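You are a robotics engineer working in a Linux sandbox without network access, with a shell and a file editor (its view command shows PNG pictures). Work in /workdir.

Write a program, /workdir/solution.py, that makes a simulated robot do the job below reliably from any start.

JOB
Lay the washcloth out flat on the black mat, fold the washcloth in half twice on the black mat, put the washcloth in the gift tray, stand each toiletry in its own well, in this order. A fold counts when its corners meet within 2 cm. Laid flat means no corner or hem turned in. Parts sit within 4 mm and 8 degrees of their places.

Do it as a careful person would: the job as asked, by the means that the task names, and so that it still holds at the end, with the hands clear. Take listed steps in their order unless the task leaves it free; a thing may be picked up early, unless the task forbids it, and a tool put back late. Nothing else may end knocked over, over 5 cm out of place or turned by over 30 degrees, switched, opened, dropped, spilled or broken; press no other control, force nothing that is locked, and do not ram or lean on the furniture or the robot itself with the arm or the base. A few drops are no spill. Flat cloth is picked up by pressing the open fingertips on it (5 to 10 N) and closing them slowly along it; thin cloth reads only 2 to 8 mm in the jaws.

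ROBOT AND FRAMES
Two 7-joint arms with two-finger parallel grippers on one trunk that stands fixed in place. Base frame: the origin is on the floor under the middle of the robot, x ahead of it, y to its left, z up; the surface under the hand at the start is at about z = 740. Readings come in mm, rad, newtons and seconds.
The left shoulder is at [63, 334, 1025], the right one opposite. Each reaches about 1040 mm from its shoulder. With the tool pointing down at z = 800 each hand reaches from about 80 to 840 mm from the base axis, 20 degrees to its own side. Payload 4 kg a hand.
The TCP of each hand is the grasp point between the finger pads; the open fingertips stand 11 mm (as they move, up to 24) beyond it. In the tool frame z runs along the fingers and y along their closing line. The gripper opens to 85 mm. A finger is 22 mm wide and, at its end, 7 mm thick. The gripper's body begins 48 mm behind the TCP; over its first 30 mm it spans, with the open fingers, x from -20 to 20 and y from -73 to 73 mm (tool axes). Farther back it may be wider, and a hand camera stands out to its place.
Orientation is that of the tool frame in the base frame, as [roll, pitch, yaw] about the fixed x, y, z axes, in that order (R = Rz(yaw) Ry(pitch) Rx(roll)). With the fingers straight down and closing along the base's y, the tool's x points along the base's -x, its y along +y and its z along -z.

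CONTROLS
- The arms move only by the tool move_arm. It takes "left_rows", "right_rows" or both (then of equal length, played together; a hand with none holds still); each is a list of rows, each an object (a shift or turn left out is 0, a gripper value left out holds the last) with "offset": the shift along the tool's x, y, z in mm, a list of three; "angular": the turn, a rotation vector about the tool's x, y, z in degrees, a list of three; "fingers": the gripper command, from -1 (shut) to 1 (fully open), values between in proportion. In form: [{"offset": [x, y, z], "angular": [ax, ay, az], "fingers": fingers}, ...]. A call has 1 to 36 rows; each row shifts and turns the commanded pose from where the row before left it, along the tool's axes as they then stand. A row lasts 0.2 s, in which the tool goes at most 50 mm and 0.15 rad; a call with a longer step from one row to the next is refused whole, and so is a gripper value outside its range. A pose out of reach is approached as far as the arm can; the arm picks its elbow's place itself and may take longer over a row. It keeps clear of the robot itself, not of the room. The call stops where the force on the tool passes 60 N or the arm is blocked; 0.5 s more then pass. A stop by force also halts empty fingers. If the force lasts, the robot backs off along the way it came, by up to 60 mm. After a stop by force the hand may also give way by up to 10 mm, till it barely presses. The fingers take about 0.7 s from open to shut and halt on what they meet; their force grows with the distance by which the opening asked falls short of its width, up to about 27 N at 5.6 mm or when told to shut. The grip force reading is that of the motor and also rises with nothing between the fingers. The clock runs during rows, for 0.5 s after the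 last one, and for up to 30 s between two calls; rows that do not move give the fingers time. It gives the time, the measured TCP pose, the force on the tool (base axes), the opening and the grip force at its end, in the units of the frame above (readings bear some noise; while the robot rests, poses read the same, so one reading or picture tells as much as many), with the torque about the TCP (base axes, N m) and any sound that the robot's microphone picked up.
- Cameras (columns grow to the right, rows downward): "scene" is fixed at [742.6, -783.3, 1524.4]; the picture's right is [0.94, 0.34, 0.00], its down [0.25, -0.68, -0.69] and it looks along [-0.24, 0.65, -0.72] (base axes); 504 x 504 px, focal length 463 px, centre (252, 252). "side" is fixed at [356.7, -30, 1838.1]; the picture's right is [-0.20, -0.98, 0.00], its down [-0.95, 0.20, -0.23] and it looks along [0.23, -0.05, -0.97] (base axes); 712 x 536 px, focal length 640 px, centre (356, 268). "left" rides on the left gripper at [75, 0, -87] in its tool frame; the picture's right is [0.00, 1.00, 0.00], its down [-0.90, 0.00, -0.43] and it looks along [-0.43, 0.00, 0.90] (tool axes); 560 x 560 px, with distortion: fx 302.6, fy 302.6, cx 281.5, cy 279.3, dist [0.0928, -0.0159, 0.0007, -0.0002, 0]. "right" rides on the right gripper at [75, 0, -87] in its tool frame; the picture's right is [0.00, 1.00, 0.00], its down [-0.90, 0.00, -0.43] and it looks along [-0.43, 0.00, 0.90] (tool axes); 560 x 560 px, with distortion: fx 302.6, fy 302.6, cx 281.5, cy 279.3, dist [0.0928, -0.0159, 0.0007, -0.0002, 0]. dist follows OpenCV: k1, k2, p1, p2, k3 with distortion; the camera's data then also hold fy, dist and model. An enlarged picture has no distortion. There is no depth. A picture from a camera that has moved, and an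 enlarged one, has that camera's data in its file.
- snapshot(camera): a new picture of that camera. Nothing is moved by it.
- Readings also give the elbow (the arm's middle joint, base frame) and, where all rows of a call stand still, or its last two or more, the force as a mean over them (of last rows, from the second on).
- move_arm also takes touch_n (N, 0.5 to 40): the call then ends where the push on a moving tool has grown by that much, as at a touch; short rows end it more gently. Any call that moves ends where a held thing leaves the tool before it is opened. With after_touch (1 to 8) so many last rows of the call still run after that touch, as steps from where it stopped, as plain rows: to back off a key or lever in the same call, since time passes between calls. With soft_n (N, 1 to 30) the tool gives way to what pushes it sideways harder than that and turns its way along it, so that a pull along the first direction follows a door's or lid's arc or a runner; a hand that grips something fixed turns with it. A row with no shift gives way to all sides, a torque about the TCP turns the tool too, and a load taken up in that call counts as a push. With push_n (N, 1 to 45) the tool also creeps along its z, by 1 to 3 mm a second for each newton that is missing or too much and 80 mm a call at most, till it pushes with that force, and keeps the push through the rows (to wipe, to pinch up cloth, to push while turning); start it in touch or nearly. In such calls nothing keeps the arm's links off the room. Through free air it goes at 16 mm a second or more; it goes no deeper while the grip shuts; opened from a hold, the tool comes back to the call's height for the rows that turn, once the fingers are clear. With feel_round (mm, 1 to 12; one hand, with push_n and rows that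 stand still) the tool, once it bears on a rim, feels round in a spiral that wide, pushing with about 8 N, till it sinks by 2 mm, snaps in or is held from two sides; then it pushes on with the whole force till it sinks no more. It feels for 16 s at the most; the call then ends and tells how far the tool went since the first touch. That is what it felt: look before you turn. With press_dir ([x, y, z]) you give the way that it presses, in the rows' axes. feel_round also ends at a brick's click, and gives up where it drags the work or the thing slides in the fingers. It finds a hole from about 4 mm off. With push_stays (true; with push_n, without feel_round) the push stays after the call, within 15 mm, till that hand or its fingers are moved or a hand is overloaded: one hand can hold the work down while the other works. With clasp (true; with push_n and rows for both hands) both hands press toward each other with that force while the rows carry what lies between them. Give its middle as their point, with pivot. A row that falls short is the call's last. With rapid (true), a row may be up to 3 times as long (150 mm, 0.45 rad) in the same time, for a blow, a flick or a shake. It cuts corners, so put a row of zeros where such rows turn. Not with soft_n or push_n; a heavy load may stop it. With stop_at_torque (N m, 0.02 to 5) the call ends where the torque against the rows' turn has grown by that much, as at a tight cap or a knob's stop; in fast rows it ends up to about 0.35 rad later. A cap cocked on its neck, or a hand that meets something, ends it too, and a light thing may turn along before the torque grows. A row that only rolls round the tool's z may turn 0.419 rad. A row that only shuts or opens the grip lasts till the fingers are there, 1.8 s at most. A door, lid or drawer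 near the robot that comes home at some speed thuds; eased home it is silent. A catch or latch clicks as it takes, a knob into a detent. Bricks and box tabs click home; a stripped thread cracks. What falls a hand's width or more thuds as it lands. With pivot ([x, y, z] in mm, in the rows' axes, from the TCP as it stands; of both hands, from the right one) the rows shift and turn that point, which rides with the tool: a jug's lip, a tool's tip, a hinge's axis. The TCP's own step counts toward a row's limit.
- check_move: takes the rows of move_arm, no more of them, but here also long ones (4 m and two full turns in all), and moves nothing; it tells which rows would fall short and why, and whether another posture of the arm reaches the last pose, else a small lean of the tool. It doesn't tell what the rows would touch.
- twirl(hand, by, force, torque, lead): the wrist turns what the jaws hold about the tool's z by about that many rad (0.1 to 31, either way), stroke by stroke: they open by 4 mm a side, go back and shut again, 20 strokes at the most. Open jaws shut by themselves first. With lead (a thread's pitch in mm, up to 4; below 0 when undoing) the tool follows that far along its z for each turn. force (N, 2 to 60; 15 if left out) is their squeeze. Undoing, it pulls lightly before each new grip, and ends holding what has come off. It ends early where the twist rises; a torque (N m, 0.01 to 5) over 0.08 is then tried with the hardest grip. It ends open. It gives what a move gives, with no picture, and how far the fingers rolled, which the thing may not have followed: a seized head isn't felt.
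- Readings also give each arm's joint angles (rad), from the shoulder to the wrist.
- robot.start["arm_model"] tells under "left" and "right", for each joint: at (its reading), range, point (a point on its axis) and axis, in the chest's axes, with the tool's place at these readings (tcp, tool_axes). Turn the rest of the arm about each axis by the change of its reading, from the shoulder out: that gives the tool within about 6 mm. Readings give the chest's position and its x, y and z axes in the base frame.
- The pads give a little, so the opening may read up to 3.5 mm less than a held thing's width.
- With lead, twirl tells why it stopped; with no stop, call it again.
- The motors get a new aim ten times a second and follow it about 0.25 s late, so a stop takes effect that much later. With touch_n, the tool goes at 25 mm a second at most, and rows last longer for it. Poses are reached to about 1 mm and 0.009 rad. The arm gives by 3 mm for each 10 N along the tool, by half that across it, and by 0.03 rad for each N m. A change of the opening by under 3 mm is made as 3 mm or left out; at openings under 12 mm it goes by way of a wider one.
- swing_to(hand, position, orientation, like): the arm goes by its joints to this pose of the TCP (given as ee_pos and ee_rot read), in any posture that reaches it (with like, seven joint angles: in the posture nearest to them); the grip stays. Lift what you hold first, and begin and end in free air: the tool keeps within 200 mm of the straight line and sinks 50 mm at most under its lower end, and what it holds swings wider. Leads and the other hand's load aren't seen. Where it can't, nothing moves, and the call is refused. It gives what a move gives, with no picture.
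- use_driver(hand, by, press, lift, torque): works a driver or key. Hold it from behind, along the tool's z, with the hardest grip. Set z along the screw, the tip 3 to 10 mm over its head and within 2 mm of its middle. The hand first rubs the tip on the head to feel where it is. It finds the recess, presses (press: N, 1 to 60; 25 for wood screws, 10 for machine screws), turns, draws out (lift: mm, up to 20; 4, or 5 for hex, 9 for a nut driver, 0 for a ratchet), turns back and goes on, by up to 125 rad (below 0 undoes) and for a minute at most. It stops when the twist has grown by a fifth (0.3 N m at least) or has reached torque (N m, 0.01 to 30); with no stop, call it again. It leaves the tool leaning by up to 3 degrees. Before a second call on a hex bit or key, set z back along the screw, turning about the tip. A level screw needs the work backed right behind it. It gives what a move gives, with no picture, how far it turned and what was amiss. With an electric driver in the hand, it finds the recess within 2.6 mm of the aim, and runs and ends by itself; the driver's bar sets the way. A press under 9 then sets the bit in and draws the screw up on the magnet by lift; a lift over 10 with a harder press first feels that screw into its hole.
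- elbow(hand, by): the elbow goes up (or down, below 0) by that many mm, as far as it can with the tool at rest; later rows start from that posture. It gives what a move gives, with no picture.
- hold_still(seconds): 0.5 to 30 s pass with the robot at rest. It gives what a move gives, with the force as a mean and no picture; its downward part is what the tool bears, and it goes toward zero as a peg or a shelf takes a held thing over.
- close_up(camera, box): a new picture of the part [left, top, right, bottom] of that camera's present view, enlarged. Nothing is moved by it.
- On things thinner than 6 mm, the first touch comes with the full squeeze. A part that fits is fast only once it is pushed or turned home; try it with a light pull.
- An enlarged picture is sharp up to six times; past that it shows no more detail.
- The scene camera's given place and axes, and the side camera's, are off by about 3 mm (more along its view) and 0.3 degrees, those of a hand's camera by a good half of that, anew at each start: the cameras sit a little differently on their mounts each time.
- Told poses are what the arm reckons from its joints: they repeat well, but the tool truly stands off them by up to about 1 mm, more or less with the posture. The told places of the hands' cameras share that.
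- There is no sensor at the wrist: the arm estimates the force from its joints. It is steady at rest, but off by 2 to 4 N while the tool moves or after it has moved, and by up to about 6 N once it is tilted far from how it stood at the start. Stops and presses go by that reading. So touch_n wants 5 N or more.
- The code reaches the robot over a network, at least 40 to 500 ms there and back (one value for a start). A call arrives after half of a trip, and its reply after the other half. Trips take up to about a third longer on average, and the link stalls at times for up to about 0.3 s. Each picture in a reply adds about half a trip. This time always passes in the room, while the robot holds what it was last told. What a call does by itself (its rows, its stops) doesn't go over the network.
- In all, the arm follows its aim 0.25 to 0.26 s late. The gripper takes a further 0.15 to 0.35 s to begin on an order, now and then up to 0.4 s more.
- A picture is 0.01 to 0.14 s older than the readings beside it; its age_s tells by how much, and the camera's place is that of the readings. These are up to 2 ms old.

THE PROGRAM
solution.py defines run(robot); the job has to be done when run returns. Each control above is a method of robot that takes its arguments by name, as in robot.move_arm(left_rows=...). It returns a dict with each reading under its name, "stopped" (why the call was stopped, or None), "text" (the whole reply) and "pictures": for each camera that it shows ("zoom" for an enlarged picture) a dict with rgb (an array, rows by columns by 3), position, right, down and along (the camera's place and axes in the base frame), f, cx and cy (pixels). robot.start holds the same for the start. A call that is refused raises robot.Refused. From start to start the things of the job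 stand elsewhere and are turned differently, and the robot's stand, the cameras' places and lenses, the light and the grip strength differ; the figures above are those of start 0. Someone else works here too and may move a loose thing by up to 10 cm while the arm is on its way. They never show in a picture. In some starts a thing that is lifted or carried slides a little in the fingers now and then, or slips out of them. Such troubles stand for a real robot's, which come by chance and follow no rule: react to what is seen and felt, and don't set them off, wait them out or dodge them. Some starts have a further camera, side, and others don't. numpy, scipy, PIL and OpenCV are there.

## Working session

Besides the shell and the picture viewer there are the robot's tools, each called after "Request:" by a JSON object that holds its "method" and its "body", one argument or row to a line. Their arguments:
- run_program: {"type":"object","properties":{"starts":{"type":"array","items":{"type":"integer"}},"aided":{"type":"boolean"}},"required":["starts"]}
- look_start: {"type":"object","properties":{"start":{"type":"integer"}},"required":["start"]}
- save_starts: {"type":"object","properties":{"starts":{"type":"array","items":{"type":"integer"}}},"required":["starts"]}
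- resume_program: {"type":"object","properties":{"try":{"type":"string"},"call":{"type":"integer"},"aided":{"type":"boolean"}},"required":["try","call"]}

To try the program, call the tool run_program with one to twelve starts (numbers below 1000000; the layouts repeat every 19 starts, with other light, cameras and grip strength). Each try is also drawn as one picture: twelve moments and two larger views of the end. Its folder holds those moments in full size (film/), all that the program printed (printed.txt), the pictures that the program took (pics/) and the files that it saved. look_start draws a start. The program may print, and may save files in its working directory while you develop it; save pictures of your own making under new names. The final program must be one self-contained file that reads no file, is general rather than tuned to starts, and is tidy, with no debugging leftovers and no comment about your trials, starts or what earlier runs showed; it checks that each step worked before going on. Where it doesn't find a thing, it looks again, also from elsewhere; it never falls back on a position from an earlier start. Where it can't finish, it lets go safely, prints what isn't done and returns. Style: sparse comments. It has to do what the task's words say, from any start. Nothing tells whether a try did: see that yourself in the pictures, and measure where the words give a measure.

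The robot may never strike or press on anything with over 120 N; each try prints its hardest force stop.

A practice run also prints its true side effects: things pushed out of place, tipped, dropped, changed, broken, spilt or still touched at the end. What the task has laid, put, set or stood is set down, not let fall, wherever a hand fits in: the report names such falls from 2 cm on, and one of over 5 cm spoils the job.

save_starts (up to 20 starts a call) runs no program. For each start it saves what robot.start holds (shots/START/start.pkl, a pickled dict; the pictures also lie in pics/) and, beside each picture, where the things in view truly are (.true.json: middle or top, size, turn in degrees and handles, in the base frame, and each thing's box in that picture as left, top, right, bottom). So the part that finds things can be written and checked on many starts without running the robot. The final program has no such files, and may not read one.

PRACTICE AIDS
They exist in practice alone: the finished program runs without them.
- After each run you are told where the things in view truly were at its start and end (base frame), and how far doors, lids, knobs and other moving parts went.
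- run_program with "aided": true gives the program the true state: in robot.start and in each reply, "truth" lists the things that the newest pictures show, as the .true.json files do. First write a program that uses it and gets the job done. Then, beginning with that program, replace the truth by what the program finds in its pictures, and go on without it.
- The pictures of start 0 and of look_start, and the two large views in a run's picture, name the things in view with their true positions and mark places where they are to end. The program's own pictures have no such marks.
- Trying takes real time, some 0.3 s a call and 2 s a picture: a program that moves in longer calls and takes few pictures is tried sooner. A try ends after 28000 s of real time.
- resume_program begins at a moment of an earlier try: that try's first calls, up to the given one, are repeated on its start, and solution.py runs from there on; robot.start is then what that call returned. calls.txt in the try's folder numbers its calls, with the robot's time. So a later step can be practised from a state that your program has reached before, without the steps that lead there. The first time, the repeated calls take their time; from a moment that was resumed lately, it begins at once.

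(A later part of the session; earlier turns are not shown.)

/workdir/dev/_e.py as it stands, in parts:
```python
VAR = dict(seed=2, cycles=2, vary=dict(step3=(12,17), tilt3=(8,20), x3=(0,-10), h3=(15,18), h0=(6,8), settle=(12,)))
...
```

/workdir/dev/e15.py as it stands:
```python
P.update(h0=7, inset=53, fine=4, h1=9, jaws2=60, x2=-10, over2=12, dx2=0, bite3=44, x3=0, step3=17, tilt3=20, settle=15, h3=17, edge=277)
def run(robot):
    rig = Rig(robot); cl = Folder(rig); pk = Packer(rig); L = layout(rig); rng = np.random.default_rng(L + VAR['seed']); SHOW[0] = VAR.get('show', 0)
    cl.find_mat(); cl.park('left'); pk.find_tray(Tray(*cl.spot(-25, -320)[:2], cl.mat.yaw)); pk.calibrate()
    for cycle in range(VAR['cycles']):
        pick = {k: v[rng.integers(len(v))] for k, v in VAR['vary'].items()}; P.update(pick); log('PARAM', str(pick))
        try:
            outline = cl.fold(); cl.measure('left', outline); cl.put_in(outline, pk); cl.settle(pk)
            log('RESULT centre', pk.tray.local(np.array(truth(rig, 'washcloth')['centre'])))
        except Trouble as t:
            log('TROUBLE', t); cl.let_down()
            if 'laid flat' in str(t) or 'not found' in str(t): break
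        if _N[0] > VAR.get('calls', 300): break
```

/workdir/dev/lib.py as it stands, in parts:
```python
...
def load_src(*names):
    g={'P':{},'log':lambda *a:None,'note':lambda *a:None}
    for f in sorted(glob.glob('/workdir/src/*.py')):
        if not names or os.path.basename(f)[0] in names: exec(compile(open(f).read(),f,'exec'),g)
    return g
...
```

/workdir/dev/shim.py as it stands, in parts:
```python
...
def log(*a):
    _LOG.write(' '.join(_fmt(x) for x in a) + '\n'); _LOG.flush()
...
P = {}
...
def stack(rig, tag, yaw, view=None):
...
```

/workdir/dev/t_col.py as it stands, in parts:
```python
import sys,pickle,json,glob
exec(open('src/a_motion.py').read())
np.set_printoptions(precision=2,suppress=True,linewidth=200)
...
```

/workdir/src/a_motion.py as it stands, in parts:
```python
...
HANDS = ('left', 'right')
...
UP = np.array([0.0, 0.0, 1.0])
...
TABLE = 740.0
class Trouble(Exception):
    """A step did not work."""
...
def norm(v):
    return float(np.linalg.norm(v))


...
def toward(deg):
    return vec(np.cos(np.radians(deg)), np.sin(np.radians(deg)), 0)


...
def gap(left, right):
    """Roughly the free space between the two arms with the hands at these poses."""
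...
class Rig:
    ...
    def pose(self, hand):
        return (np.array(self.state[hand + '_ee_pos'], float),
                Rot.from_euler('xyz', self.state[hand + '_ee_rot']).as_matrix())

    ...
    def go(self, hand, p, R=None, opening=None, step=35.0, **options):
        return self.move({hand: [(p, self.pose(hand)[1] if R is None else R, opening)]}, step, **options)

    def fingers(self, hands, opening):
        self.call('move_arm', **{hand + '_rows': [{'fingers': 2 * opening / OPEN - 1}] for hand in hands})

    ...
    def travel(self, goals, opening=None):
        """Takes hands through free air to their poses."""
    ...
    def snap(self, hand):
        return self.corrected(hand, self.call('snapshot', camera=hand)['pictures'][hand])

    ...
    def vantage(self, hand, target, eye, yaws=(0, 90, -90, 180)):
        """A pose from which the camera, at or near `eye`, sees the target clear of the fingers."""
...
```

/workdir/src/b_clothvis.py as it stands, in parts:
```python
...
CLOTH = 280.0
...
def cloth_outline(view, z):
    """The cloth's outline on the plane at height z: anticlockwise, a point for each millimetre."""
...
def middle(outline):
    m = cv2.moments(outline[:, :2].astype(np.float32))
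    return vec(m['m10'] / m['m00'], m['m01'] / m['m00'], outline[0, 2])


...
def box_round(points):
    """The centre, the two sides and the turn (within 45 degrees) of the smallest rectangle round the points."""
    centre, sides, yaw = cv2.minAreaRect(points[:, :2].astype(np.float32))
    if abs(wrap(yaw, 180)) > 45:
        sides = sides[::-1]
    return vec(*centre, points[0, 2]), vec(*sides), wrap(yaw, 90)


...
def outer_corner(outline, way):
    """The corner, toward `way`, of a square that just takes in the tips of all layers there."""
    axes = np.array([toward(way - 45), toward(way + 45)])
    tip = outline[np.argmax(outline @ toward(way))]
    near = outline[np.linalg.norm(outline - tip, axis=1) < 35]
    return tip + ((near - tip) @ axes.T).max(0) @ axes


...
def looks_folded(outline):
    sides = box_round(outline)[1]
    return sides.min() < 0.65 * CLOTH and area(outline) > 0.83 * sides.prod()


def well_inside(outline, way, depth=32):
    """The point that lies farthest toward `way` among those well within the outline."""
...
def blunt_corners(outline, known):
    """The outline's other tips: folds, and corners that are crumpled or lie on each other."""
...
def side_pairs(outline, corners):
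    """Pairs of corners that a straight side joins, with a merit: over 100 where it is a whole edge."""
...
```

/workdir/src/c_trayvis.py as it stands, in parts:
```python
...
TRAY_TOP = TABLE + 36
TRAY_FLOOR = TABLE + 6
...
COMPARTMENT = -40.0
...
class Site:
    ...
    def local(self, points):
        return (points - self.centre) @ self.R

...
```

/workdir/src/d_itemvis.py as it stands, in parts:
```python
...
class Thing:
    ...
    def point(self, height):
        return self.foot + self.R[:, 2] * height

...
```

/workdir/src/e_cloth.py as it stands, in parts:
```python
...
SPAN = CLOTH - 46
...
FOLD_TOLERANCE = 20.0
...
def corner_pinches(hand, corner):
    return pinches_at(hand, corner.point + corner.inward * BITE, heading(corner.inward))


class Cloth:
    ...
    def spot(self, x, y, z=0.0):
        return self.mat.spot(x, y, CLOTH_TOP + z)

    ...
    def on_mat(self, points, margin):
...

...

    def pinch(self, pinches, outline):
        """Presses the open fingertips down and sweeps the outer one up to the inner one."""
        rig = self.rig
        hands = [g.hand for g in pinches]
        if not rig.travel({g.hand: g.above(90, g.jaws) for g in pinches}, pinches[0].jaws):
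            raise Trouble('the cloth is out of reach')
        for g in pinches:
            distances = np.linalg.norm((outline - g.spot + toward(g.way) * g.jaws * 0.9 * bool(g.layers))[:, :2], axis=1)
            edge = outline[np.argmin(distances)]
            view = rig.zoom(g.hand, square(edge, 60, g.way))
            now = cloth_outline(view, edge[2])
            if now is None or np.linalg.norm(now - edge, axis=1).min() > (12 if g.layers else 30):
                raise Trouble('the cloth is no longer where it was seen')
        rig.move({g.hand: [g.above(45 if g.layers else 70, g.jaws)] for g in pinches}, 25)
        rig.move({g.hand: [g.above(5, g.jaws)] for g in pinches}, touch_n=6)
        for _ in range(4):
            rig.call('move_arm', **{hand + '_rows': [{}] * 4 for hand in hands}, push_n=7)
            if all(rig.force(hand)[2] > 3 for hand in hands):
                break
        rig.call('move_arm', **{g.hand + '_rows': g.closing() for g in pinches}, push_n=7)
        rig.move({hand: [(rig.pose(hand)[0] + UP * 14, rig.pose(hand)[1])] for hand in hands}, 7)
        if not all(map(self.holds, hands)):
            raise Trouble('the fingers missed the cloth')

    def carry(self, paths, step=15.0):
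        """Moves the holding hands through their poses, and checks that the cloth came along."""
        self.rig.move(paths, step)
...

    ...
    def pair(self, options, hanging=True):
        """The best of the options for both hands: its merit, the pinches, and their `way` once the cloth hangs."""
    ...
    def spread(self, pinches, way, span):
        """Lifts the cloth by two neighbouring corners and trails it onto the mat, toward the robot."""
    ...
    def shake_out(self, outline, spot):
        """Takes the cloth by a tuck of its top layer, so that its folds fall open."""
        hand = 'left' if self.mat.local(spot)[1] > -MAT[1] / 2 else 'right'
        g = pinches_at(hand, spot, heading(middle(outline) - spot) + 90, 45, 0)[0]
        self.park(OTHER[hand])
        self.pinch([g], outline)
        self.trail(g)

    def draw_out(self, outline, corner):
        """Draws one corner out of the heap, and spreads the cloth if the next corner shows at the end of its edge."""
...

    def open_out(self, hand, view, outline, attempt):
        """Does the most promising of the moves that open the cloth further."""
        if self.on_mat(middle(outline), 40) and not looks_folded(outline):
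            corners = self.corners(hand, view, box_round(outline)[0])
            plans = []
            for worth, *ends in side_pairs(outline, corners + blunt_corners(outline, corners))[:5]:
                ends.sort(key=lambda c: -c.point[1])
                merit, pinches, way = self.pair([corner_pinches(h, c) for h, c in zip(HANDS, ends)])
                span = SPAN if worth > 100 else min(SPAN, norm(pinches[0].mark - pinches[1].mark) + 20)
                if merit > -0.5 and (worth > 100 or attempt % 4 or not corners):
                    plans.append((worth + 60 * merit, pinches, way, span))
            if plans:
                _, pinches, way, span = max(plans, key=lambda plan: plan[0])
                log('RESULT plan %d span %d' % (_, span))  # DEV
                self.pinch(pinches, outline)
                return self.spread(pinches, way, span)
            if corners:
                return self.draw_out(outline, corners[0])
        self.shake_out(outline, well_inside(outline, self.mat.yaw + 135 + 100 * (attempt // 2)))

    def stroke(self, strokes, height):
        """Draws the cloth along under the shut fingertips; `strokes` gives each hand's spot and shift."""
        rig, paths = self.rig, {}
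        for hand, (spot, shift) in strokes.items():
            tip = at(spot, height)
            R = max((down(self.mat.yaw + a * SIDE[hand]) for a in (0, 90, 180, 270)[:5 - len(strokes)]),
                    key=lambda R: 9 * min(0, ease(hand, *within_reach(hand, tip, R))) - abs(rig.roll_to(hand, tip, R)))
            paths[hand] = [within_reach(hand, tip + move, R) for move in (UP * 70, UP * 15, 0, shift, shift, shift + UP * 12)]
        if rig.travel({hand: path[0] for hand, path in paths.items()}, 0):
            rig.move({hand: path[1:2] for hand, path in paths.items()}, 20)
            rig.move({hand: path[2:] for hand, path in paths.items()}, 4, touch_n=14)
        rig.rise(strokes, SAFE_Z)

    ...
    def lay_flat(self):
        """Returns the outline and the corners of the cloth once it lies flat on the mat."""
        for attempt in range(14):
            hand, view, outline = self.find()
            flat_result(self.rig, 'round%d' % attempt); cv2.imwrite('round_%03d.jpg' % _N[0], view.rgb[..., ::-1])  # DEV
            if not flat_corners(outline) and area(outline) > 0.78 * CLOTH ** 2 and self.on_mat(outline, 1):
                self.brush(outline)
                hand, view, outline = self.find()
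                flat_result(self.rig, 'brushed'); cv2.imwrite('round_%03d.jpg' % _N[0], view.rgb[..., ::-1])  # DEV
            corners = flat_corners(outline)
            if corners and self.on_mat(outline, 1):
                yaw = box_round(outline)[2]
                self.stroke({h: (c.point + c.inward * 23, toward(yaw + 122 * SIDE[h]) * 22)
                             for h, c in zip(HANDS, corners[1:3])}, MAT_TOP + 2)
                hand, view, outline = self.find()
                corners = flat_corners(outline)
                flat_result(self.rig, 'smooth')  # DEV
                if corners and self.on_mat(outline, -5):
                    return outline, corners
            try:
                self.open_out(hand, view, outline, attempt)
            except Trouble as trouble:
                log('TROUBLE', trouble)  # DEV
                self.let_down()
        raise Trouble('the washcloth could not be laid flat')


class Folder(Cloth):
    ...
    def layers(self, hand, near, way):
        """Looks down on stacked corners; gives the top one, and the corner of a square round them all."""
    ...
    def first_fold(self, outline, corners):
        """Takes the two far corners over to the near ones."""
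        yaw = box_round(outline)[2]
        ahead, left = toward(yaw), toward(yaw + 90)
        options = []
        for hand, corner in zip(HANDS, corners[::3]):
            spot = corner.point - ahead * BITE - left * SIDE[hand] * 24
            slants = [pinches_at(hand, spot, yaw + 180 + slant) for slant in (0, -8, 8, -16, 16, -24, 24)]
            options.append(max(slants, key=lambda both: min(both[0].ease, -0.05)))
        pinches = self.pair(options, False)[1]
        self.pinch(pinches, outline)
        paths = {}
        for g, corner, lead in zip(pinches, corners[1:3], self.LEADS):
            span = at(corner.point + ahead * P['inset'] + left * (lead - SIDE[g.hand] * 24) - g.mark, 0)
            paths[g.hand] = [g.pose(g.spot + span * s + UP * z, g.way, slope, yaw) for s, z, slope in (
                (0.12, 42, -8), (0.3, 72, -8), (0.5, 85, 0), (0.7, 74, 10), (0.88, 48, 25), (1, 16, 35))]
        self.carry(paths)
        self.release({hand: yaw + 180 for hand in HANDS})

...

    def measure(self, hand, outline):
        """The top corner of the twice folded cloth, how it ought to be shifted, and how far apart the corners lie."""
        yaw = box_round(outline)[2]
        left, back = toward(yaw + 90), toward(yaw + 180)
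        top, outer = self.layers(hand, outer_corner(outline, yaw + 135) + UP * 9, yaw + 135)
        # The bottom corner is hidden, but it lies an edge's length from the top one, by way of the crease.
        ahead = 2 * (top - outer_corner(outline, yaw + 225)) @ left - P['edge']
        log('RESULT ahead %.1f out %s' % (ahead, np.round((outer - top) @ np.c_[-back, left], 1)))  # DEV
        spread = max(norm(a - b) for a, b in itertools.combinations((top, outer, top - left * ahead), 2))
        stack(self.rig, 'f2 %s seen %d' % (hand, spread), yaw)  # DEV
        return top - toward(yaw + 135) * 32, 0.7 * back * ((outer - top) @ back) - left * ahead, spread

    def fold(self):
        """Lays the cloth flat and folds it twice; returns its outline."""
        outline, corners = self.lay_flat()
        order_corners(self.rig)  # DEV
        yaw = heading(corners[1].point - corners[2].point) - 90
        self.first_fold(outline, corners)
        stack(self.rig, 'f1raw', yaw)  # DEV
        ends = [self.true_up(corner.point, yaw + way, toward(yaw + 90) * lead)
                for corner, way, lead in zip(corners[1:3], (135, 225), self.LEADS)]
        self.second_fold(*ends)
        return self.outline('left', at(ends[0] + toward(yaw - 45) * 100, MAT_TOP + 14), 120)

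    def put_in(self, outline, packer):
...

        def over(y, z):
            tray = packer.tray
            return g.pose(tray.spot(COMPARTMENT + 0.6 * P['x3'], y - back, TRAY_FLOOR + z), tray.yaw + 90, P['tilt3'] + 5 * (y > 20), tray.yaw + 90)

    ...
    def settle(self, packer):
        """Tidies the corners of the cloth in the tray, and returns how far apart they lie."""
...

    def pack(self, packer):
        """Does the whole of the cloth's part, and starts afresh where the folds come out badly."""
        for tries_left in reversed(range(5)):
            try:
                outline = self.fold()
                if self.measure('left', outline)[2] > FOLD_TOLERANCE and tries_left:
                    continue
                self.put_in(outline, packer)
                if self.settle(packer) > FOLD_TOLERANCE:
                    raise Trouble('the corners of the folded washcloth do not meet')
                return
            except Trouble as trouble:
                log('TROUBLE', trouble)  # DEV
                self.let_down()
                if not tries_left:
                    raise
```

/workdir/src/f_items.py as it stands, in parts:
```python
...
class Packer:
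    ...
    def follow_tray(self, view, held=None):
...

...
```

```bash
cd /workdir && cat > dev/sub.py <<'EOF'
def sub(f, a, b):
    s = open(f).read(); assert s.count(a) >= 1, (f, a); open(f, 'w').write(s.replace(a, b))
def cut(f, a, b, new):
    s = open(f).read(); i = s.index(a); j = s.index(b, i) if b else len(s); open(f, 'w').write(s[:i] + new + s[j:])
A,B,C,D,E,F,G=['/workdir/src/'+n for n in ('a_motion.py','b_clothvis.py','c_trayvis.py','d_itemvis.py','e_cloth.py','f_items.py','z_run.py')]
EOF
cd dev && python3 - <<'EOF'
from sub import *
sub(E, "    def pinch(self, pinches, outline):", "    def pinch(self, pinches, outline, slack=30.0):")
sub(E, "> (12 if g.layers else 30):", "> slack:")
sub(E, """        pinches = self.pair(options, False)[1]
        self.pinch(pinches, outline)""", """        pinches = self.pair(options, False)[1]
        self.pinch(pinches, outline, 12)""")
sub(E, """, 2)[0]
        self.pinch([g], outline)""", """, 2)[0]
        self.pinch([g], outline, 12)""")
sub(E, """, 4)[0]
        self.pinch([g], outline)""", """, 4)[0]
        self.pinch([g], outline, 12)""")
cut(E, "    def open_out(", "    def stroke(", '''    def open_out(self, hand, view, outline, attempt, misses):
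        """Does the most promising of the moves that open the cloth further; after a miss, the next kind."""
        if self.on_mat(middle(outline), 40) and not looks_folded(outline) and misses % 3 < 2:
            corners = self.corners(hand, view, box_round(outline)[0])
            plans = []
            for worth, *ends in side_pairs(outline, corners + blunt_corners(outline, corners))[:5]:
                ends.sort(key=lambda c: -c.point[1])
                merit, pinches, way = self.pair([corner_pinches(h, c) for h, c in zip(HANDS, ends)])
                span = SPAN if worth > 100 else min(SPAN, norm(pinches[0].mark - pinches[1].mark) + 20)
                if merit > -0.5 and (worth > 100 or attempt % 4 or not corners):
                    plans.append((worth + 60 * merit, pinches, way, span))
            if plans and misses % 3 == 0:
                _, pinches, way, span = max(plans, key=lambda plan: plan[0])
                log('RESULT plan %d span %d' % (_, span))  # DEV
                self.pinch(pinches, outline)
                return self.spread(pinches, way, span)
            if corners:
                return self.draw_out(outline, corners[0])
        self.shake_out(outline, well_inside(outline, self.mat.yaw + 135 + 100 * (attempt // 2)))

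''')
sub(E, """        for attempt in range(14):
""", """        misses = 0
        for attempt in range(16):
""")
sub(E, """                self.open_out(hand, view, outline, attempt)
            except Trouble as trouble:
                log('TROUBLE', trouble)  # DEV
""", """                self.open_out(hand, view, outline, attempt, misses)
                misses = 0
            except Trouble as trouble:
                log('TROUBLE', trouble)  # DEV
                misses += 1
""")
cut(E, "    def measure(", "    def fold(", '''    def measure(self, hand, outline):
        """How far apart the corners of the twice folded cloth lie."""
        yaw = box_round(outline)[2]
        left = toward(yaw + 90)
        top, outer = self.layers(hand, outer_corner(outline, yaw + 135) + UP * 9, yaw + 135)
        # The bottom corner may be hidden, but it lies an edge's length from the top one, by way of the crease.
        ahead = 2 * (top - outer_corner(outline, yaw + 225)) @ left - (CLOTH - 10)
        log('RESULT ahead %.1f out %s' % (ahead, np.round((outer - top) @ np.c_[toward(yaw), left], 1)))  # DEV
        stack(self.rig, 'f2 %s seen %d' % (hand, norm(outer - top + left * max(ahead, 0))), yaw)  # DEV
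        return norm(outer - top + left * max(ahead, 0))

''')
cut(E, "        def over(y, z):", "    def pack(", '''        def over(y, z, tilt):
            tray = packer.tray
            return g.pose(tray.spot(COMPARTMENT + 0.6 * P['x3'], y - back, TRAY_FLOOR + z), tray.yaw + 90, tilt, tray.yaw + 90)

        t0, t1, t2 = P['tilt3'], P['t1'], P['t2']
        self.carry({'right': [g.pose(g.spot + toward(g.way) * y + UP * z, g.way, tilt, g.way) for y, z, tilt in ((-5, 28, (t0 + 2 * t1) / 3), (-30, 48, t1))]
                    + [over(190, 64, t1), over(100, 62, t1)]}, 12)
        rig.travel({'left': rig.vantage('left', packer.tray.spot(40, 0, TRAY_TOP), packer.tray.spot(130, 400, TABLE + 430), [90])})
        ok = packer.follow_tray(rig.snap('left'))
        log('RESULT tracked', ok, gap(*map(rig.pose, HANDS)))  # DEV
        self.carry({'right': [over(40, 56, t1), over(5, 42, (t1 + t2) / 2), over(0, 26, t2)]}, 10)
        rig.fingers(['right'], 36)
        rig.go('right', rig.pose('right')[0] + UP * 50 - packer.tray.R[:, 1] * 12, step=8)

    def check_in_tray(self, packer):
        view = self.view('right', packer.tray.spot(COMPARTMENT / 2, 0, TRAY_TOP), 160)
        packer.follow_tray(view)
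        outline = cloth_outline(view, TRAY_FLOOR + 14)
        if outline is None or not looks_folded(outline) or np.any(
                np.abs(packer.tray.local(outline)[:, :2] - (COMPARTMENT, 0)) > (90, 99)):
            raise Trouble('the washcloth does not lie folded in the tray')
        if self.measure('right', outline) > FOLD_TOLERANCE:
            raise Trouble('the corners of the folded washcloth do not meet')

''')
sub(E, """                if self.settle(packer) > FOLD_TOLERANCE:
                    raise Trouble('the corners of the folded washcloth do not meet')
                return
""", """                return self.check_in_tray(packer)
""")
sub('e15.py', "cl.settle(pk)", "cl.check_in_tray(pk)")
sub('e15.py', "over2=12", "over2=14.5")
sub('e15.py', "v[rng.integers(len(v))]", "v[(VAR['order'].index(L) + cycle) % len(v)] if 'order' in VAR else v[rng.integers(len(v))]")
EOF
cd ..; sh dev/c.sh runs/024_start18/log.txt 28 32 230; sh dev/var.sh dev/e15.py "seed=2, cycles=1, order=[1,4,5,6,8,9,10,11,12,13,14,16], vary=dict(t1=(-30,-15,-30,0), t2=(0,20,-15), tilt3=(20,))"
```

```text
#28 | L [570,329,767] w55.5 g1 | R [596,157,764] w56.1 g2
#29 | L [573,310,770] w6.8 g16 | R [595,177,769] w5.3 g9 | C 520,329,749 484,236,745 595,179,746 572,308,751 o0.28 top801
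#30 | L [573,308,780] w6.5 g16 | R [595,176,777] w4.7 g8 | C 518,330,748 484,236,745 595,178,754 572,306,761 o0.28 top801
#31 | L [609,349,1058] w0.0 g33 | R [621,95,1057] w3.7 g41 | C 611,167,745 651,204,813 619,108,1038 566,76,798 o0.12 top1048
   >> stopped in row 17 (left hand): the held thing left the tool
TROUBLE the cloth slipped out of the fingers
#32 | R [622,110,812] w3.7 g41 | C 611,167,745 552,197,746 619,123,792 616,43,774 o0.23 top802
```

Request:
{"method": "run_program", "body": {
  "starts": [1,4,5,6,8,9,10,11,12,13,14,16],
  "aided": true
}}

```text
start 1: the program ran to its end; ended at 185 s after 103 calls; force stops 0; side effects: none; picture: runs/025_start1/film.png
truly, at the start (base frame, mm): washcloth middle [576.0, 190.0, 766.0], its own corners [[586.0, 262.0, 747.0], [526.0, 189.0, 745.0], [583.0, 50.0, 745.0], [648.0, 262.0, 746.0]], 31% lying open; gift tray top [536.0, -140.0, 746.0], turned -90.0 degrees; toner bottle middle [617.0, -302.0, 785.0], turned 92.0 degrees; cream jar middle [513.0, -308.0, 760.0], turned -114.0 degrees; soap carton middle [725.0, -293.0, 765.0], turned 96.0 degrees; serum bottle middle [579.0, -400.0, 778.0], turned -59.0 degrees; balm stick middle [407.0, -239.0, 771.0], turned -130.0 degrees; gift tray middle [576.0, -140.0, 758.0], turned -90.0 degrees; pink colour pan middle [466.0, -470.0, 744.0], turned -96.0 degrees; purple colour pan middle [546.0, -470.0, 744.0], turned -103.0 degrees; brown colour pan middle [466.0, -535.0, 744.0], turned -93.0 degrees; blue colour pan middle [526.0, -535.0, 744.0], turned -103.0 degrees; cream colour pan middle [586.0, -535.0, 744.0], turned -81.0 degrees
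truly, at the end (base frame, mm): washcloth middle [535.0, -148.0, 759.0], its own corners [[476.0, -85.0, 755.0], [471.0, -72.0, 759.0], [466.0, -86.0, 764.0], [471.0, -84.0, 749.0]], 26% lying open; black mat top [601.0, 180.0, 742.0], turned -90.0 degrees; gift tray top [536.0, -140.0, 746.0], turned -90.0 degrees; toner bottle middle [617.0, -302.0, 785.0], turned 92.0 degrees; cream jar middle [513.0, -308.0, 760.0], turned -114.0 degrees; soap carton middle [725.0, -293.0, 765.0], turned 96.0 degrees; serum bottle middle [579.0, -400.0, 778.0], turned -59.0 degrees; balm stick middle [407.0, -239.0, 771.0], turned -130.0 degrees; gift tray middle [576.0, -140.0, 758.0], turned -90.0 degrees; pink colour pan middle [466.0, -470.0, 744.0], turned -96.0 degrees; purple colour pan middle [546.0, -470.0, 744.0], turned -103.0 degrees

start 4: the program ran to its end; ended at 239 s after 121 calls; force stops 0; side effects: none; picture: runs/025_start4/film.png
truly, at the start (base frame, mm): washcloth middle [543.0, 120.0, 767.0], its own corners [[548.0, 188.0, 748.0], [500.0, 108.0, 745.0], [576.0, -11.0, 745.0], [590.0, 196.0, 746.0]], 29% lying open; black mat top [601.0, 130.0, 742.0], turned -90.0 degrees; gift tray top [536.0, -190.0, 746.0], turned -90.0 degrees; toner bottle middle [692.0, -367.0, 785.0], turned 46.0 degrees; cream jar middle [582.0, -338.0, 760.0], turned 86.0 degrees; soap carton middle [812.0, -321.0, 765.0], turned 13.0 degrees; serum bottle middle [587.0, -419.0, 778.0], turned 28.0 degrees; balm stick middle [502.0, -416.0, 771.0], turned 26.0 degrees; purple colour pan middle [546.0, -520.0, 744.0], turned -103.0 degrees; pink colour pan middle [466.0, -520.0, 744.0], turned -96.0 degrees; gift tray middle [576.0, -190.0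, 758.0], turned -90.0 degrees; blue colour pan middle [526.0, -585.0, 744.0], turned -103.0 degrees; gold grid middle [696.0, -505.0, 744.0], turned -87.0 degrees; brown colour pan middle [466.0, -585.0, 744.0], turned -93.0 degrees; cream colour pan middle [586.0, -585.0, 744.0], turned -81.0 degrees; palette lid middle [731.0, -720.0, 839.0], turned to 112.0 degrees (shut 0.0, open 112.0)
truly, at the end (base frame, mm): washcloth middle [532.0, -191.0, 759.0], its own corners [[460.0, -127.0, 756.0], [462.0, -124.0, 762.0], [465.0, -139.0, 769.0], [466.0, -126.0, 749.0]], 25% lying open; black mat top [601.0, 130.0, 742.0], turned -90.0 degrees; gift tray top [536.0, -190.0, 746.0], turned -90.0 degrees; toner bottle middle [692.0, -367.0, 785.0], turned 46.0 degrees; cream jar middle [582.0, -338.0, 760.0], turned 86.0 degrees; soap carton middle [812.0, -321.0, 765.0], turned 13.0 degrees; serum bottle middle [587.0, -419.0, 778.0], turned 28.0 degrees; balm stick middle [502.0, -416.0, 771.0], turned 26.0 degrees; gift tray middle [576.0, -190.0, 758.0], turned -90.0 degrees; pink colour pan middle [466.0, -520.0, 744.0], turned -96.0 degrees; purple colour pan middle [546.0, -520.0, 744.0], turned -103.0 degrees; gold grid middle [696.0, -505.0, 744.0], turned -87.0 degrees; brown colour pan middle [466.0, -585.0, 744.0], turned -93.0 degrees; blue colour pan middle [526.0, -585.0, 744.0], turned -103.0 degrees; cream colour pan middle [586.0, -585.0, 744.0], turned -81.0 degrees
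truly, parts that move: palette lid turns from 0 (shut) to 112 (open) degrees: 112 at the start, 112 to 112 on the way, 112 at the end

start 5: the program ran to its end; ended at 211 s after 115 calls; force stops 0; side effects: none; picture: runs/025_start5/film.png
truly, at the start (base frame, mm): washcloth middle [518.0, 142.0, 765.0], its own corners [[486.0, 211.0, 746.0], [474.0, 114.0, 745.0], [591.0, 26.0, 745.0], [545.0, 230.0, 745.0]], 31% lying open; black mat top [501.0, 130.0, 742.0], turned -90.0 degrees; gift tray top [436.0, -190.0, 746.0], turned -90.0 degrees; toner bottle middle [685.0, -280.0, 785.0], turned -20.0 degrees; cream jar middle [513.0, -350.0, 760.0], turned -135.0 degrees; soap carton middle [614.0, -343.0, 765.0], turned -57.0 degrees; serum bottle middle [420.0, -334.0, 778.0], turned 65.0 degrees; balm stick middle [558.0, -408.0, 771.0], turned 38.0 degrees; purple colour pan middle [446.0, -520.0, 744.0], turned -103.0 degrees; gold grid middle [596.0, -505.0, 744.0], turned -87.0 degrees; gift tray middle [476.0, -190.0, 758.0], turned -90.0 degrees; pink colour pan middle [366.0, -520.0, 744.0], turned -96.0 degrees; cream colour pan middle [486.0, -585.0, 744.0], turned -81.0 degrees; blue colour pan middle [426.0, -585.0, 744.0], turned -103.0 degrees; brown colour pan middle [366.0, -585.0, 744.0], turned -93.0 degrees; leaflet middle [811.0, 56.0, 873.0], turned -88.0 degrees
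truly, at the end (base frame, mm): washcloth middle [434.0, -200.0, 759.0], its own corners [[365.0, -138.0, 754.0], [365.0, -129.0, 761.0], [364.0, -143.0, 766.0], [369.0, -139.0, 749.0]], 26% lying open; black mat top [501.0, 130.0, 742.0], turned -90.0 degrees; gift tray top [436.0, -190.0, 746.0], turned -90.0 degrees; toner bottle middle [685.0, -280.0, 785.0], turned -20.0 degrees; cream jar middle [513.0, -350.0, 760.0], turned -135.0 degrees; soap carton middle [614.0, -343.0, 765.0], turned -57.0 degrees; serum bottle middle [420.0, -334.0, 778.0], turned 65.0 degrees; balm stick middle [558.0, -408.0, 771.0], turned 38.0 degrees; gift tray middle [476.0, -190.0, 758.0], turned -90.0 degrees; pink colour pan middle [366.0, -520.0, 744.0], turned -96.0 degrees; purple colour pan middle [446.0, -520.0, 744.0], turned -103.0 degrees

start 6: the program ran to its end; ended at 214 s after 114 calls; force stops 0; side effects: none; picture: runs/025_start6/film.png
truly, at the start (base frame, mm): washcloth middle [517.0, 175.0, 765.0], its own corners [[487.0, 243.0, 748.0], [474.0, 144.0, 745.0], [593.0, 60.0, 745.0], [543.0, 271.0, 745.0]], 31% lying open; black mat top [551.0, 180.0, 742.0], turned -90.0 degrees; gift tray top [486.0, -140.0, 746.0], turned -90.0 degrees; toner bottle middle [581.0, -293.0, 785.0], turned -157.0 degrees; cream jar middle [390.0, -376.0, 760.0], turned -79.0 degrees; soap carton middle [516.0, -366.0, 765.0], turned 160.0 degrees; serum bottle middle [731.0, -244.0, 778.0], turned 65.0 degrees; balm stick middle [736.0, -366.0, 771.0], turned 5.0 degrees; gift tray middle [526.0, -140.0, 758.0], turned -90.0 degrees; purple colour pan middle [496.0, -470.0, 744.0], turned -103.0 degrees; pink colour pan middle [416.0,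 -470.0, 744.0], turned -96.0 degrees; gold grid middle [646.0, -455.0, 744.0], turned -87.0 degrees; blue colour pan middle [476.0, -535.0, 744.0], turned -103.0 degrees; cream colour pan middle [536.0, -535.0, 744.0], turned -81.0 degrees; brown colour pan middle [416.0, -535.0, 744.0], turned -93.0 degrees; leaflet middle [900.0, 45.0, 873.0], turned -86.0 degrees
truly, at the end (base frame, mm): washcloth middle [483.0, -141.0, 759.0], its own corners [[423.0, -72.0, 756.0], [428.0, -63.0, 763.0], [417.0, -82.0, 768.0], [419.0, -70.0, 749.0]], 26% lying open; black mat top [551.0, 180.0, 742.0], turned -90.0 degrees; gift tray top [486.0, -140.0, 746.0], turned -90.0 degrees; toner bottle middle [581.0, -293.0, 785.0], turned -157.0 degrees; cream jar middle [390.0, -376.0, 760.0], turned -79.0 degrees; soap carton middle [516.0, -366.0, 765.0], turned 160.0 degrees; serum bottle middle [731.0, -244.0, 778.0], turned 65.0 degrees; balm stick middle [736.0, -366.0, 771.0], turned 5.0 degrees; gift tray middle [526.0, -140.0, 758.0], turned -90.0 degrees; pink colour pan middle [416.0, -470.0, 744.0], turned -96.0 degrees

start 8: the program ran to its end; ended at 264 s after 144 calls; force stops 0; side effects: none; picture: runs/025_start8/film.png
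truly, at the start (base frame, mm): washcloth middle [484.0, 289.0, 764.0], its own corners [[480.0, 367.0, 747.0], [429.0, 282.0, 745.0], [505.0, 152.0, 745.0], [536.0, 363.0, 747.0]], 32% lying open; black mat top [451.0, 230.0, 742.0], turned -90.0 degrees; gift tray top [386.0, -90.0, 746.0], turned -90.0 degrees; toner bottle middle [467.0, -268.0, 785.0], turned 56.0 degrees; cream jar middle [404.0, -242.0, 760.0], turned -92.0 degrees; soap carton middle [532.0, -282.0, 765.0], turned -87.0 degrees; serum bottle middle [326.0, -232.0, 778.0], turned 111.0 degrees; balm stick middle [258.0, -150.0, 771.0], turned -139.0 degrees; gift tray middle [426.0, -90.0, 758.0], turned -90.0 degrees; gold grid middle [546.0, -405.0, 744.0], turned -87.0 degrees; purple colour pan middle [396.0, -420.0, 744.0], turned -103.0 degrees; leaflet middle [781.0, -19.0, 873.0], turned -81.0 degrees; pink colour pan middle [316.0, -420.0, 744.0], turned -96.0 degrees; cream colour pan middle [436.0, -485.0, 744.0], turned -81.0 degrees; blue colour pan middle [376.0, -485.0, 744.0], turned -103.0 degrees; brown colour pan middle [316.0, -485.0, 744.0], turned -93.0 degrees
truly, at the end (base frame, mm): washcloth middle [385.0, -99.0, 760.0], its own corners [[325.0, -36.0, 754.0], [321.0, -20.0, 756.0], [319.0, -27.0, 763.0], [320.0, -47.0, 749.0]], 27% lying open; black mat top [451.0, 230.0, 742.0], turned -90.0 degrees; gift tray top [384.0, -95.0, 746.0], turned -88.0 degrees; toner bottle middle [467.0, -268.0, 785.0], turned 56.0 degrees; cream jar middle [404.0, -242.0, 760.0], turned -92.0 degrees; soap carton middle [532.0, -282.0, 765.0], turned -87.0 degrees; serum bottle middle [326.0, -232.0, 778.0], turned 111.0 degrees; balm stick middle [258.0, -150.0, 771.0],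 turned -139.0 degrees; gift tray middle [424.0, -94.0, 758.0], turned -88.0 degrees; pink colour pan middle [316.0, -420.0, 744.0], turned -96.0 degrees

start 9: the program ran to its end; ended at 214 s after 122 calls; force stops 0; side effects: none; picture: runs/025_start9/film.png
truly, at the start (base frame, mm): washcloth middle [415.0, 148.0, 765.0], its own corners [[424.0, 221.0, 747.0], [366.0, 146.0, 745.0], [422.0, 9.0, 745.0], [471.0, 216.0, 746.0]], 30% lying open; black mat top [401.0, 130.0, 742.0], turned -90.0 degrees; gift tray top [336.0, -190.0, 746.0], turned -90.0 degrees; toner bottle middle [516.0, -361.0, 785.0], turned 14.0 degrees; cream jar middle [597.0, -346.0, 760.0], turned 91.0 degrees; soap carton middle [428.0, -331.0, 765.0], turned 112.0 degrees; serum bottle middle [291.0, -330.0, 778.0], turned 180.0 degrees; balm stick middle [205.0, -227.0, 771.0], turned -97.0 degrees; leaflet middle [739.0, -102.0, 873.0], turned -88.0 degrees; gold grid middle [496.0, -505.0, 744.0], turned -87.0 degrees; purple colour pan middle [346.0, -520.0, 744.0], turned -103.0 degrees; cream colour pan middle [386.0, -585.0, 744.0], turned -81.0 degrees; palette lid middle [531.0, -720.0, 839.0], turned to 112.0 degrees (shut 0.0, open 112.0); blue colour pan middle [326.0, -585.0, 744.0], turned -103.0 degrees; pink colour pan middle [266.0, -520.0, 744.0], turned -96.0 degrees; gift tray middle [376.0, -190.0, 758.0], turned -90.0 degrees
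truly, at the end (base frame, mm): washcloth middle [339.0, -194.0, 760.0], its own corners [[271.0, -137.0, 754.0], [265.0, -122.0, 757.0], [270.0, -133.0, 765.0], [276.0, -138.0, 749.0]], 26% lying open; black mat top [401.0, 130.0, 742.0], turned -90.0 degrees; gift tray top [336.0, -190.0, 746.0], turned -90.0 degrees; toner bottle middle [516.0, -361.0, 785.0], turned 14.0 degrees; cream jar middle [597.0, -346.0, 760.0], turned 91.0 degrees; soap carton middle [428.0, -331.0, 765.0], turned 112.0 degrees; serum bottle middle [291.0, -330.0, 778.0], turned 180.0 degrees; balm stick middle [205.0, -227.0, 771.0], turned -97.0 degrees; gift tray middle [376.0, -190.0, 758.0], turned -90.0 degrees; pink colour pan middle [266.0, -520.0, 744.0], turned -96.0 degrees
truly, parts that move: palette lid turns from 0 (shut) to 112 (open) degrees: 112 at the start, 112 to 112 on the way, 112 at the end

start 10: the program ran to its end; ended at 230 s after 115 calls; force stops 0; side effects: none; picture: runs/025_start10/film.png
truly, at the start (base frame, mm): washcloth middle [477.0, 183.0, 764.0], its own corners [[496.0, 253.0, 747.0], [422.0, 189.0, 745.0], [458.0, 44.0, 745.0], [544.0, 243.0, 745.0]], 32% lying open; black mat top [451.0, 180.0, 742.0], turned -90.0 degrees; gift tray top [386.0, -140.0, 746.0], turned -90.0 degrees; toner bottle middle [619.0, -208.0, 785.0], turned -123.0 degrees; cream jar middle [518.0, -318.0, 760.0], turned -49.0 degrees; soap carton middle [367.0, -320.0, 765.0], turned -112.0 degrees; serum bottle middle [439.0, -338.0, 778.0], turned 18.0 degrees; balm stick middle [410.0, -405.0, 771.0], turned 147.0 degrees; leaflet middle [769.0, 58.0, 873.0], turned -102.0 degrees; gold grid middle [546.0, -455.0, 744.0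], turned -87.0 degrees; purple colour pan middle [396.0, -470.0, 744.0], turned -103.0 degrees; gift tray middle [426.0, -140.0, 758.0], turned -90.0 degrees; cream colour pan middle [436.0, -535.0, 744.0], turned -81.0 degrees; pink colour pan middle [316.0, -470.0, 744.0], turned -96.0 degrees; blue colour pan middle [376.0, -535.0, 744.0], turned -103.0 degrees; palette lid middle [581.0, -670.0, 839.0], turned to 112.0 degrees (shut 0.0, open 112.0)
truly, at the end (base frame, mm): washcloth middle [385.0, -150.0, 759.0], its own corners [[320.0, -90.0, 755.0], [315.0, -81.0, 759.0], [312.0, -93.0, 765.0], [318.0, -90.0, 749.0]], 26% lying open; black mat top [451.0, 180.0, 742.0], turned -90.0 degrees; gift tray top [386.0, -140.0, 746.0], turned -90.0 degrees; toner bottle middle [619.0, -208.0, 785.0], turned -123.0 degrees; cream jar middle [518.0, -318.0, 760.0], turned -49.0 degrees; soap carton middle [367.0, -320.0, 765.0], turned -112.0 degrees; serum bottle middle [439.0, -338.0, 778.0], turned 18.0 degrees; balm stick middle [410.0, -405.0, 771.0], turned 147.0 degrees; gift tray middle [426.0, -140.0, 758.0], turned -90.0 degrees; pink colour pan middle [316.0, -470.0, 744.0], turned -96.0 degrees; purple colour pan middle [396.0, -470.0, 744.0], turned -103.0 degrees
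truly, parts that move: palette lid turns from 0 (shut) to 112 (open) degrees: 112 at the start, 112 to 112 on the way, 112 at the end

start 11: the program ran to its end; ended at 252 s after 127 calls; force stops 0; side effects: none; picture: runs/025_start11/film.png
truly, at the start (base frame, mm): washcloth middle [546.0, 161.0, 765.0], its own corners [[563.0, 232.0, 748.0], [495.0, 165.0, 745.0], [532.0, 24.0, 745.0], [614.0, 220.0, 746.0]], 31% lying open; black mat top [551.0, 180.0, 742.0], turned -90.0 degrees; gift tray top [486.0, -140.0, 746.0], turned -90.0 degrees; toner bottle middle [668.0, -350.0, 785.0], turned -41.0 degrees; cream jar middle [537.0, -410.0, 760.0], turned 15.0 degrees; soap carton middle [795.0, -312.0, 765.0], turned -154.0 degrees; serum bottle middle [507.0, -302.0, 778.0], turned -76.0 degrees; balm stick middle [579.0, -328.0, 771.0], turned -25.0 degrees; gift tray middle [526.0, -140.0, 758.0], turned -90.0 degrees; purple colour pan middle [496.0, -470.0, 744.0], turned -103.0 degrees; pink colour pan middle [416.0, -470.0, 744.0], turned -96.0 degrees; blue colour pan middle [476.0, -535.0, 744.0], turned -103.0 degrees; gold grid middle [646.0, -455.0, 744.0], turned -87.0 degrees; brown colour pan middle [416.0, -535.0, 744.0], turned -93.0 degrees; cream colour pan middle [536.0, -535.0, 744.0], turned -81.0 degrees
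truly, at the end (base frame, mm): washcloth middle [483.0, -139.0, 759.0], its own corners [[413.0, -73.0, 754.0], [414.0, -70.0, 761.0], [415.0, -86.0, 766.0], [419.0, -76.0, 749.0]], 26% lying open; black mat top [551.0, 180.0, 742.0], turned -90.0 degrees; gift tray top [486.0, -140.0, 746.0], turned -90.0 degrees; toner bottle middle [668.0, -350.0, 785.0], turned -41.0 degrees; cream jar middle [537.0, -410.0, 760.0], turned 15.0 degrees; soap carton middle [795.0, -312.0, 765.0], turned -154.0 degrees; serum bottle middle [507.0, -302.0, 778.0], turned -76.0 degrees; balm stick middle [579.0, -328.0, 771.0], turned -25.0 degrees; gift tray middle [526.0, -140.0, 758.0], turned -90.0 degrees; pink colour pan middle [416.0, -470.0, 744.0], turned -96.0 degrees; purple colour pan middle [496.0, -470.0, 744.0], turned -103.0 degrees

start 12: the program ran to its end; ended at 228 s after 113 calls; force stops 0; side effects: none; picture: runs/025_start12/film.png
truly, at the start (base frame, mm): washcloth middle [496.0, 231.0, 766.0], its own corners [[491.0, 296.0, 749.0], [452.0, 204.0, 745.0], [568.0, 100.0, 745.0], [510.0, 297.0, 745.0]], 30% lying open; gift tray top [436.0, -90.0, 746.0], turned -90.0 degrees; toner bottle middle [654.0, -234.0, 785.0], turned -76.0 degrees; cream jar middle [342.0, -345.0, 760.0], turned 162.0 degrees; soap carton middle [365.0, -278.0, 765.0], turned 175.0 degrees; serum bottle middle [483.0, -346.0, 778.0], turned -171.0 degrees; balm stick middle [704.0, -277.0, 771.0], turned -173.0 degrees; purple colour pan middle [446.0, -420.0, 744.0], turned -103.0 degrees; pink colour pan middle [366.0, -420.0, 744.0], turned -96.0 degrees; gold grid middle [596.0, -405.0, 744.0], turned -87.0 degrees; cream colour pan middle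 [486.0, -485.0, 744.0], turned -81.0 degrees; blue colour pan middle [426.0, -485.0, 744.0], turned -103.0 degrees; gift tray middle [476.0, -90.0, 758.0], turned -90.0 degrees; brown colour pan middle [366.0, -485.0, 744.0], turned -93.0 degrees; palette lid middle [631.0, -620.0, 839.0], turned to 112.0 degrees (shut 0.0, open 112.0); leaflet middle [810.0, 90.0, 873.0], turned -103.0 degrees
truly, at the end (base frame, mm): washcloth middle [436.0, -95.0, 759.0], its own corners [[371.0, -28.0, 754.0], [374.0, -16.0, 761.0], [370.0, -30.0, 765.0], [373.0, -35.0, 749.0]], 26% lying open; black mat top [501.0, 230.0, 742.0], turned -90.0 degrees; gift tray top [436.0, -90.0, 746.0], turned -90.0 degrees; toner bottle middle [654.0, -234.0, 785.0], turned -76.0 degrees; cream jar middle [342.0, -345.0, 760.0], turned 162.0 degrees; soap carton middle [365.0, -278.0, 765.0], turned 175.0 degrees; serum bottle middle [483.0, -346.0, 778.0], turned -171.0 degrees; balm stick middle [704.0, -277.0, 771.0], turned -173.0 degrees; gift tray middle [476.0, -90.0, 758.0], turned -90.0 degrees; pink colour pan middle [366.0, -420.0, 744.0], turned -96.0 degrees
truly, parts that move: palette lid turns from 0 (shut) to 112 (open) degrees: 112 at the start, 112 to 112 on the way, 112 at the end

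start 13: the program ran to its end; ended at 248 s after 142 calls; force stops 0; side effects: none; picture: runs/025_start13/film.png
truly, at the start (base frame, mm): washcloth middle [527.0, 84.0, 765.0], its own corners [[548.0, 150.0, 749.0], [473.0, 90.0, 745.0], [506.0, -52.0, 745.0], [588.0, 137.0, 745.0]], 30% lying open; black mat top [551.0, 80.0, 742.0], turned -90.0 degrees; gift tray top [486.0, -240.0, 746.0], turned -90.0 degrees; toner bottle middle [720.0, -391.0, 785.0], turned 165.0 degrees; cream jar middle [406.0, -381.0, 760.0], turned 0.0 degrees; soap carton middle [536.0, -396.0, 765.0], turned 154.0 degrees; serum bottle middle [395.0, -460.0, 778.0], turned 139.0 degrees; balm stick middle [667.0, -398.0, 771.0], turned -68.0 degrees; purple colour pan middle [496.0, -570.0, 744.0], turned -103.0 degrees; gift tray middle [526.0, -240.0, 758.0], turned -90.0 degrees; pink colour pan middle [416.0, -570.0, 744.0], turned -96.0 degrees; gold grid middle [646.0, -555.0, 744.0], turned -87.0 degrees; cream colour pan middle [536.0, -635.0, 744.0], turned -81.0 degrees; blue colour pan middle [476.0, -635.0, 744.0], turned -103.0 degrees; brown colour pan middle [416.0, -635.0, 744.0], turned -93.0 degrees; palette lid middle [681.0, -770.0, 839.0], turned to 112.0 degrees (shut 0.0, open 112.0)
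truly, at the end (base frame, mm): washcloth middle [489.0, -241.0, 759.0], its own corners [[431.0, -176.0, 754.0], [423.0, -161.0, 757.0], [424.0, -169.0, 764.0], [426.0, -187.0, 749.0]], 27% lying open; black mat top [551.0, 80.0, 742.0], turned -90.0 degrees; gift tray top [486.0, -240.0, 746.0], turned -90.0 degrees; toner bottle middle [720.0, -391.0, 785.0], turned 165.0 degrees; cream jar middle [406.0, -381.0, 760.0], turned 0.0 degrees; soap carton middle [536.0, -396.0, 765.0], turned 154.0 degrees; serum bottle middle [395.0, -460.0, 778.0], turned 139.0 degrees; balm stick middle [667.0, -398.0, 771.0], turned -68.0 degrees; gift tray middle [526.0, -240.0, 758.0], turned -90.0 degrees; pink colour pan middle [416.0, -570.0, 744.0], turned -96.0 degrees
truly, parts that move: palette lid turns from 0 (shut) to 112 (open) degrees: 112 at the start, 112 to 112 on the way, 112 at the end

start 14: the program ran to its end; ended at 237 s after 135 calls; force stops 0; side effects: none; picture: runs/025_start14/film.png
truly, at the start (base frame, mm): washcloth middle [628.0, 76.0, 766.0], its own corners [[604.0, 143.0, 747.0], [590.0, 44.0, 745.0], [702.0, -38.0, 745.0], [647.0, 160.0, 745.0]], 29% lying open; black mat top [651.0, 30.0, 742.0], turned -90.0 degrees; gift tray top [586.0, -290.0, 746.0], turned -90.0 degrees; toner bottle middle [814.0, -437.0, 785.0], turned 176.0 degrees; cream jar middle [531.0, -436.0, 760.0], turned 12.0 degrees; soap carton middle [607.0, -533.0, 765.0], turned 80.0 degrees; serum bottle middle [682.0, -447.0, 778.0], turned -49.0 degrees; balm stick middle [530.0, -523.0, 771.0], turned 48.0 degrees; pink colour pan middle [516.0, -620.0, 744.0], turned -96.0 degrees; gift tray middle [626.0, -290.0, 758.0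], turned -90.0 degrees; purple colour pan middle [596.0, -620.0, 744.0], turned -103.0 degrees; brown colour pan middle [516.0, -685.0, 744.0], turned -93.0 degrees; blue colour pan middle [576.0, -685.0, 744.0], turned -103.0 degrees; cream colour pan middle [636.0, -685.0, 744.0], turned -81.0 degrees; gold grid middle [746.0, -605.0, 744.0], turned -87.0 degrees
truly, at the end (base frame, mm): washcloth middle [587.0, -292.0, 759.0], its own corners [[515.0, -225.0, 753.0], [514.0, -224.0, 758.0], [518.0, -240.0, 766.0], [527.0, -228.0, 749.0]], 26% lying open; black mat top [651.0, 30.0, 742.0], turned -90.0 degrees; gift tray top [586.0, -290.0, 746.0], turned -90.0 degrees; toner bottle middle [814.0, -437.0, 785.0], turned 176.0 degrees; cream jar middle [531.0, -436.0, 760.0], turned 12.0 degrees; soap carton middle [607.0, -533.0, 765.0], turned 80.0 degrees; serum bottle middle [682.0, -447.0, 778.0], turned -49.0 degrees; balm stick middle [530.0, -523.0, 771.0], turned 48.0 degrees; gift tray middle [626.0, -290.0, 758.0], turned -90.0 degrees; purple colour pan middle [596.0, -620.0, 744.0], turned -103.0 degrees

start 16: the program ran to its end; ended at 343 s after 184 calls; force stops 0; side effects: none; picture: runs/025_start16/film.png
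truly, at the start (base frame, mm): washcloth middle [538.0, 110.0, 765.0], its own corners [[527.0, 176.0, 747.0], [492.0, 84.0, 745.0], [613.0, -20.0, 745.0], [547.0, 189.0, 745.0]], 32% lying open; gift tray top [486.0, -190.0, 746.0], turned -90.0 degrees; toner bottle middle [771.0, -260.0, 785.0], turned -130.0 degrees; cream jar middle [495.0, -401.0, 760.0], turned 81.0 degrees; soap carton middle [386.0, -418.0, 765.0], turned 99.0 degrees; serum bottle middle [394.0, -328.0, 778.0], turned -29.0 degrees; balm stick middle [495.0, -324.0, 771.0], turned -157.0 degrees; purple colour pan middle [496.0, -520.0, 744.0], turned -103.0 degrees; pink colour pan middle [416.0, -520.0, 744.0], turned -96.0 degrees; gold grid middle [646.0, -505.0, 744.0], turned -87.0 degrees; blue colour pan middle [476.0, -585.0, 744.0], turned -103.0 degrees; cream colour pan middle [536.0, -585.0, 744.0], turned -81.0 degrees; brown colour pan middle [416.0, -585.0, 744.0], turned -93.0 degrees; leaflet middle [858.0, 12.0, 873.0], turned -100.0 degrees; gift tray middle [526.0, -190.0, 758.0], turned -90.0 degrees; palette lid middle [681.0, -720.0, 839.0], turned to 112.0 degrees (shut 0.0, open 112.0)
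truly, at the end (base frame, mm): washcloth middle [488.0, -189.0, 759.0], its own corners [[424.0, -121.0, 755.0], [424.0, -125.0, 749.0], [420.0, -127.0, 768.0], [427.0, -111.0, 763.0]], 26% lying open; black mat top [551.0, 130.0, 742.0], turned -90.0 degrees; gift tray top [486.0, -190.0, 746.0], turned -90.0 degrees; toner bottle middle [771.0, -260.0, 785.0], turned -130.0 degrees; cream jar middle [495.0, -401.0, 760.0], turned 81.0 degrees; soap carton middle [386.0, -418.0, 765.0], turned 99.0 degrees; serum bottle middle [394.0, -328.0, 778.0], turned -29.0 degrees; balm stick middle [495.0, -324.0, 771.0], turned -157.0 degrees; gift tray middle [526.0, -190.0, 758.0], turned -90.0 degrees; pink colour pan middle [416.0, -520.0, 744.0], turned -96.0 degrees
truly, parts that move: palette lid turns from 0 (shut) to 112 (open) degrees: 112 at the start, 112 to 112 on the way, 112 at the end
```

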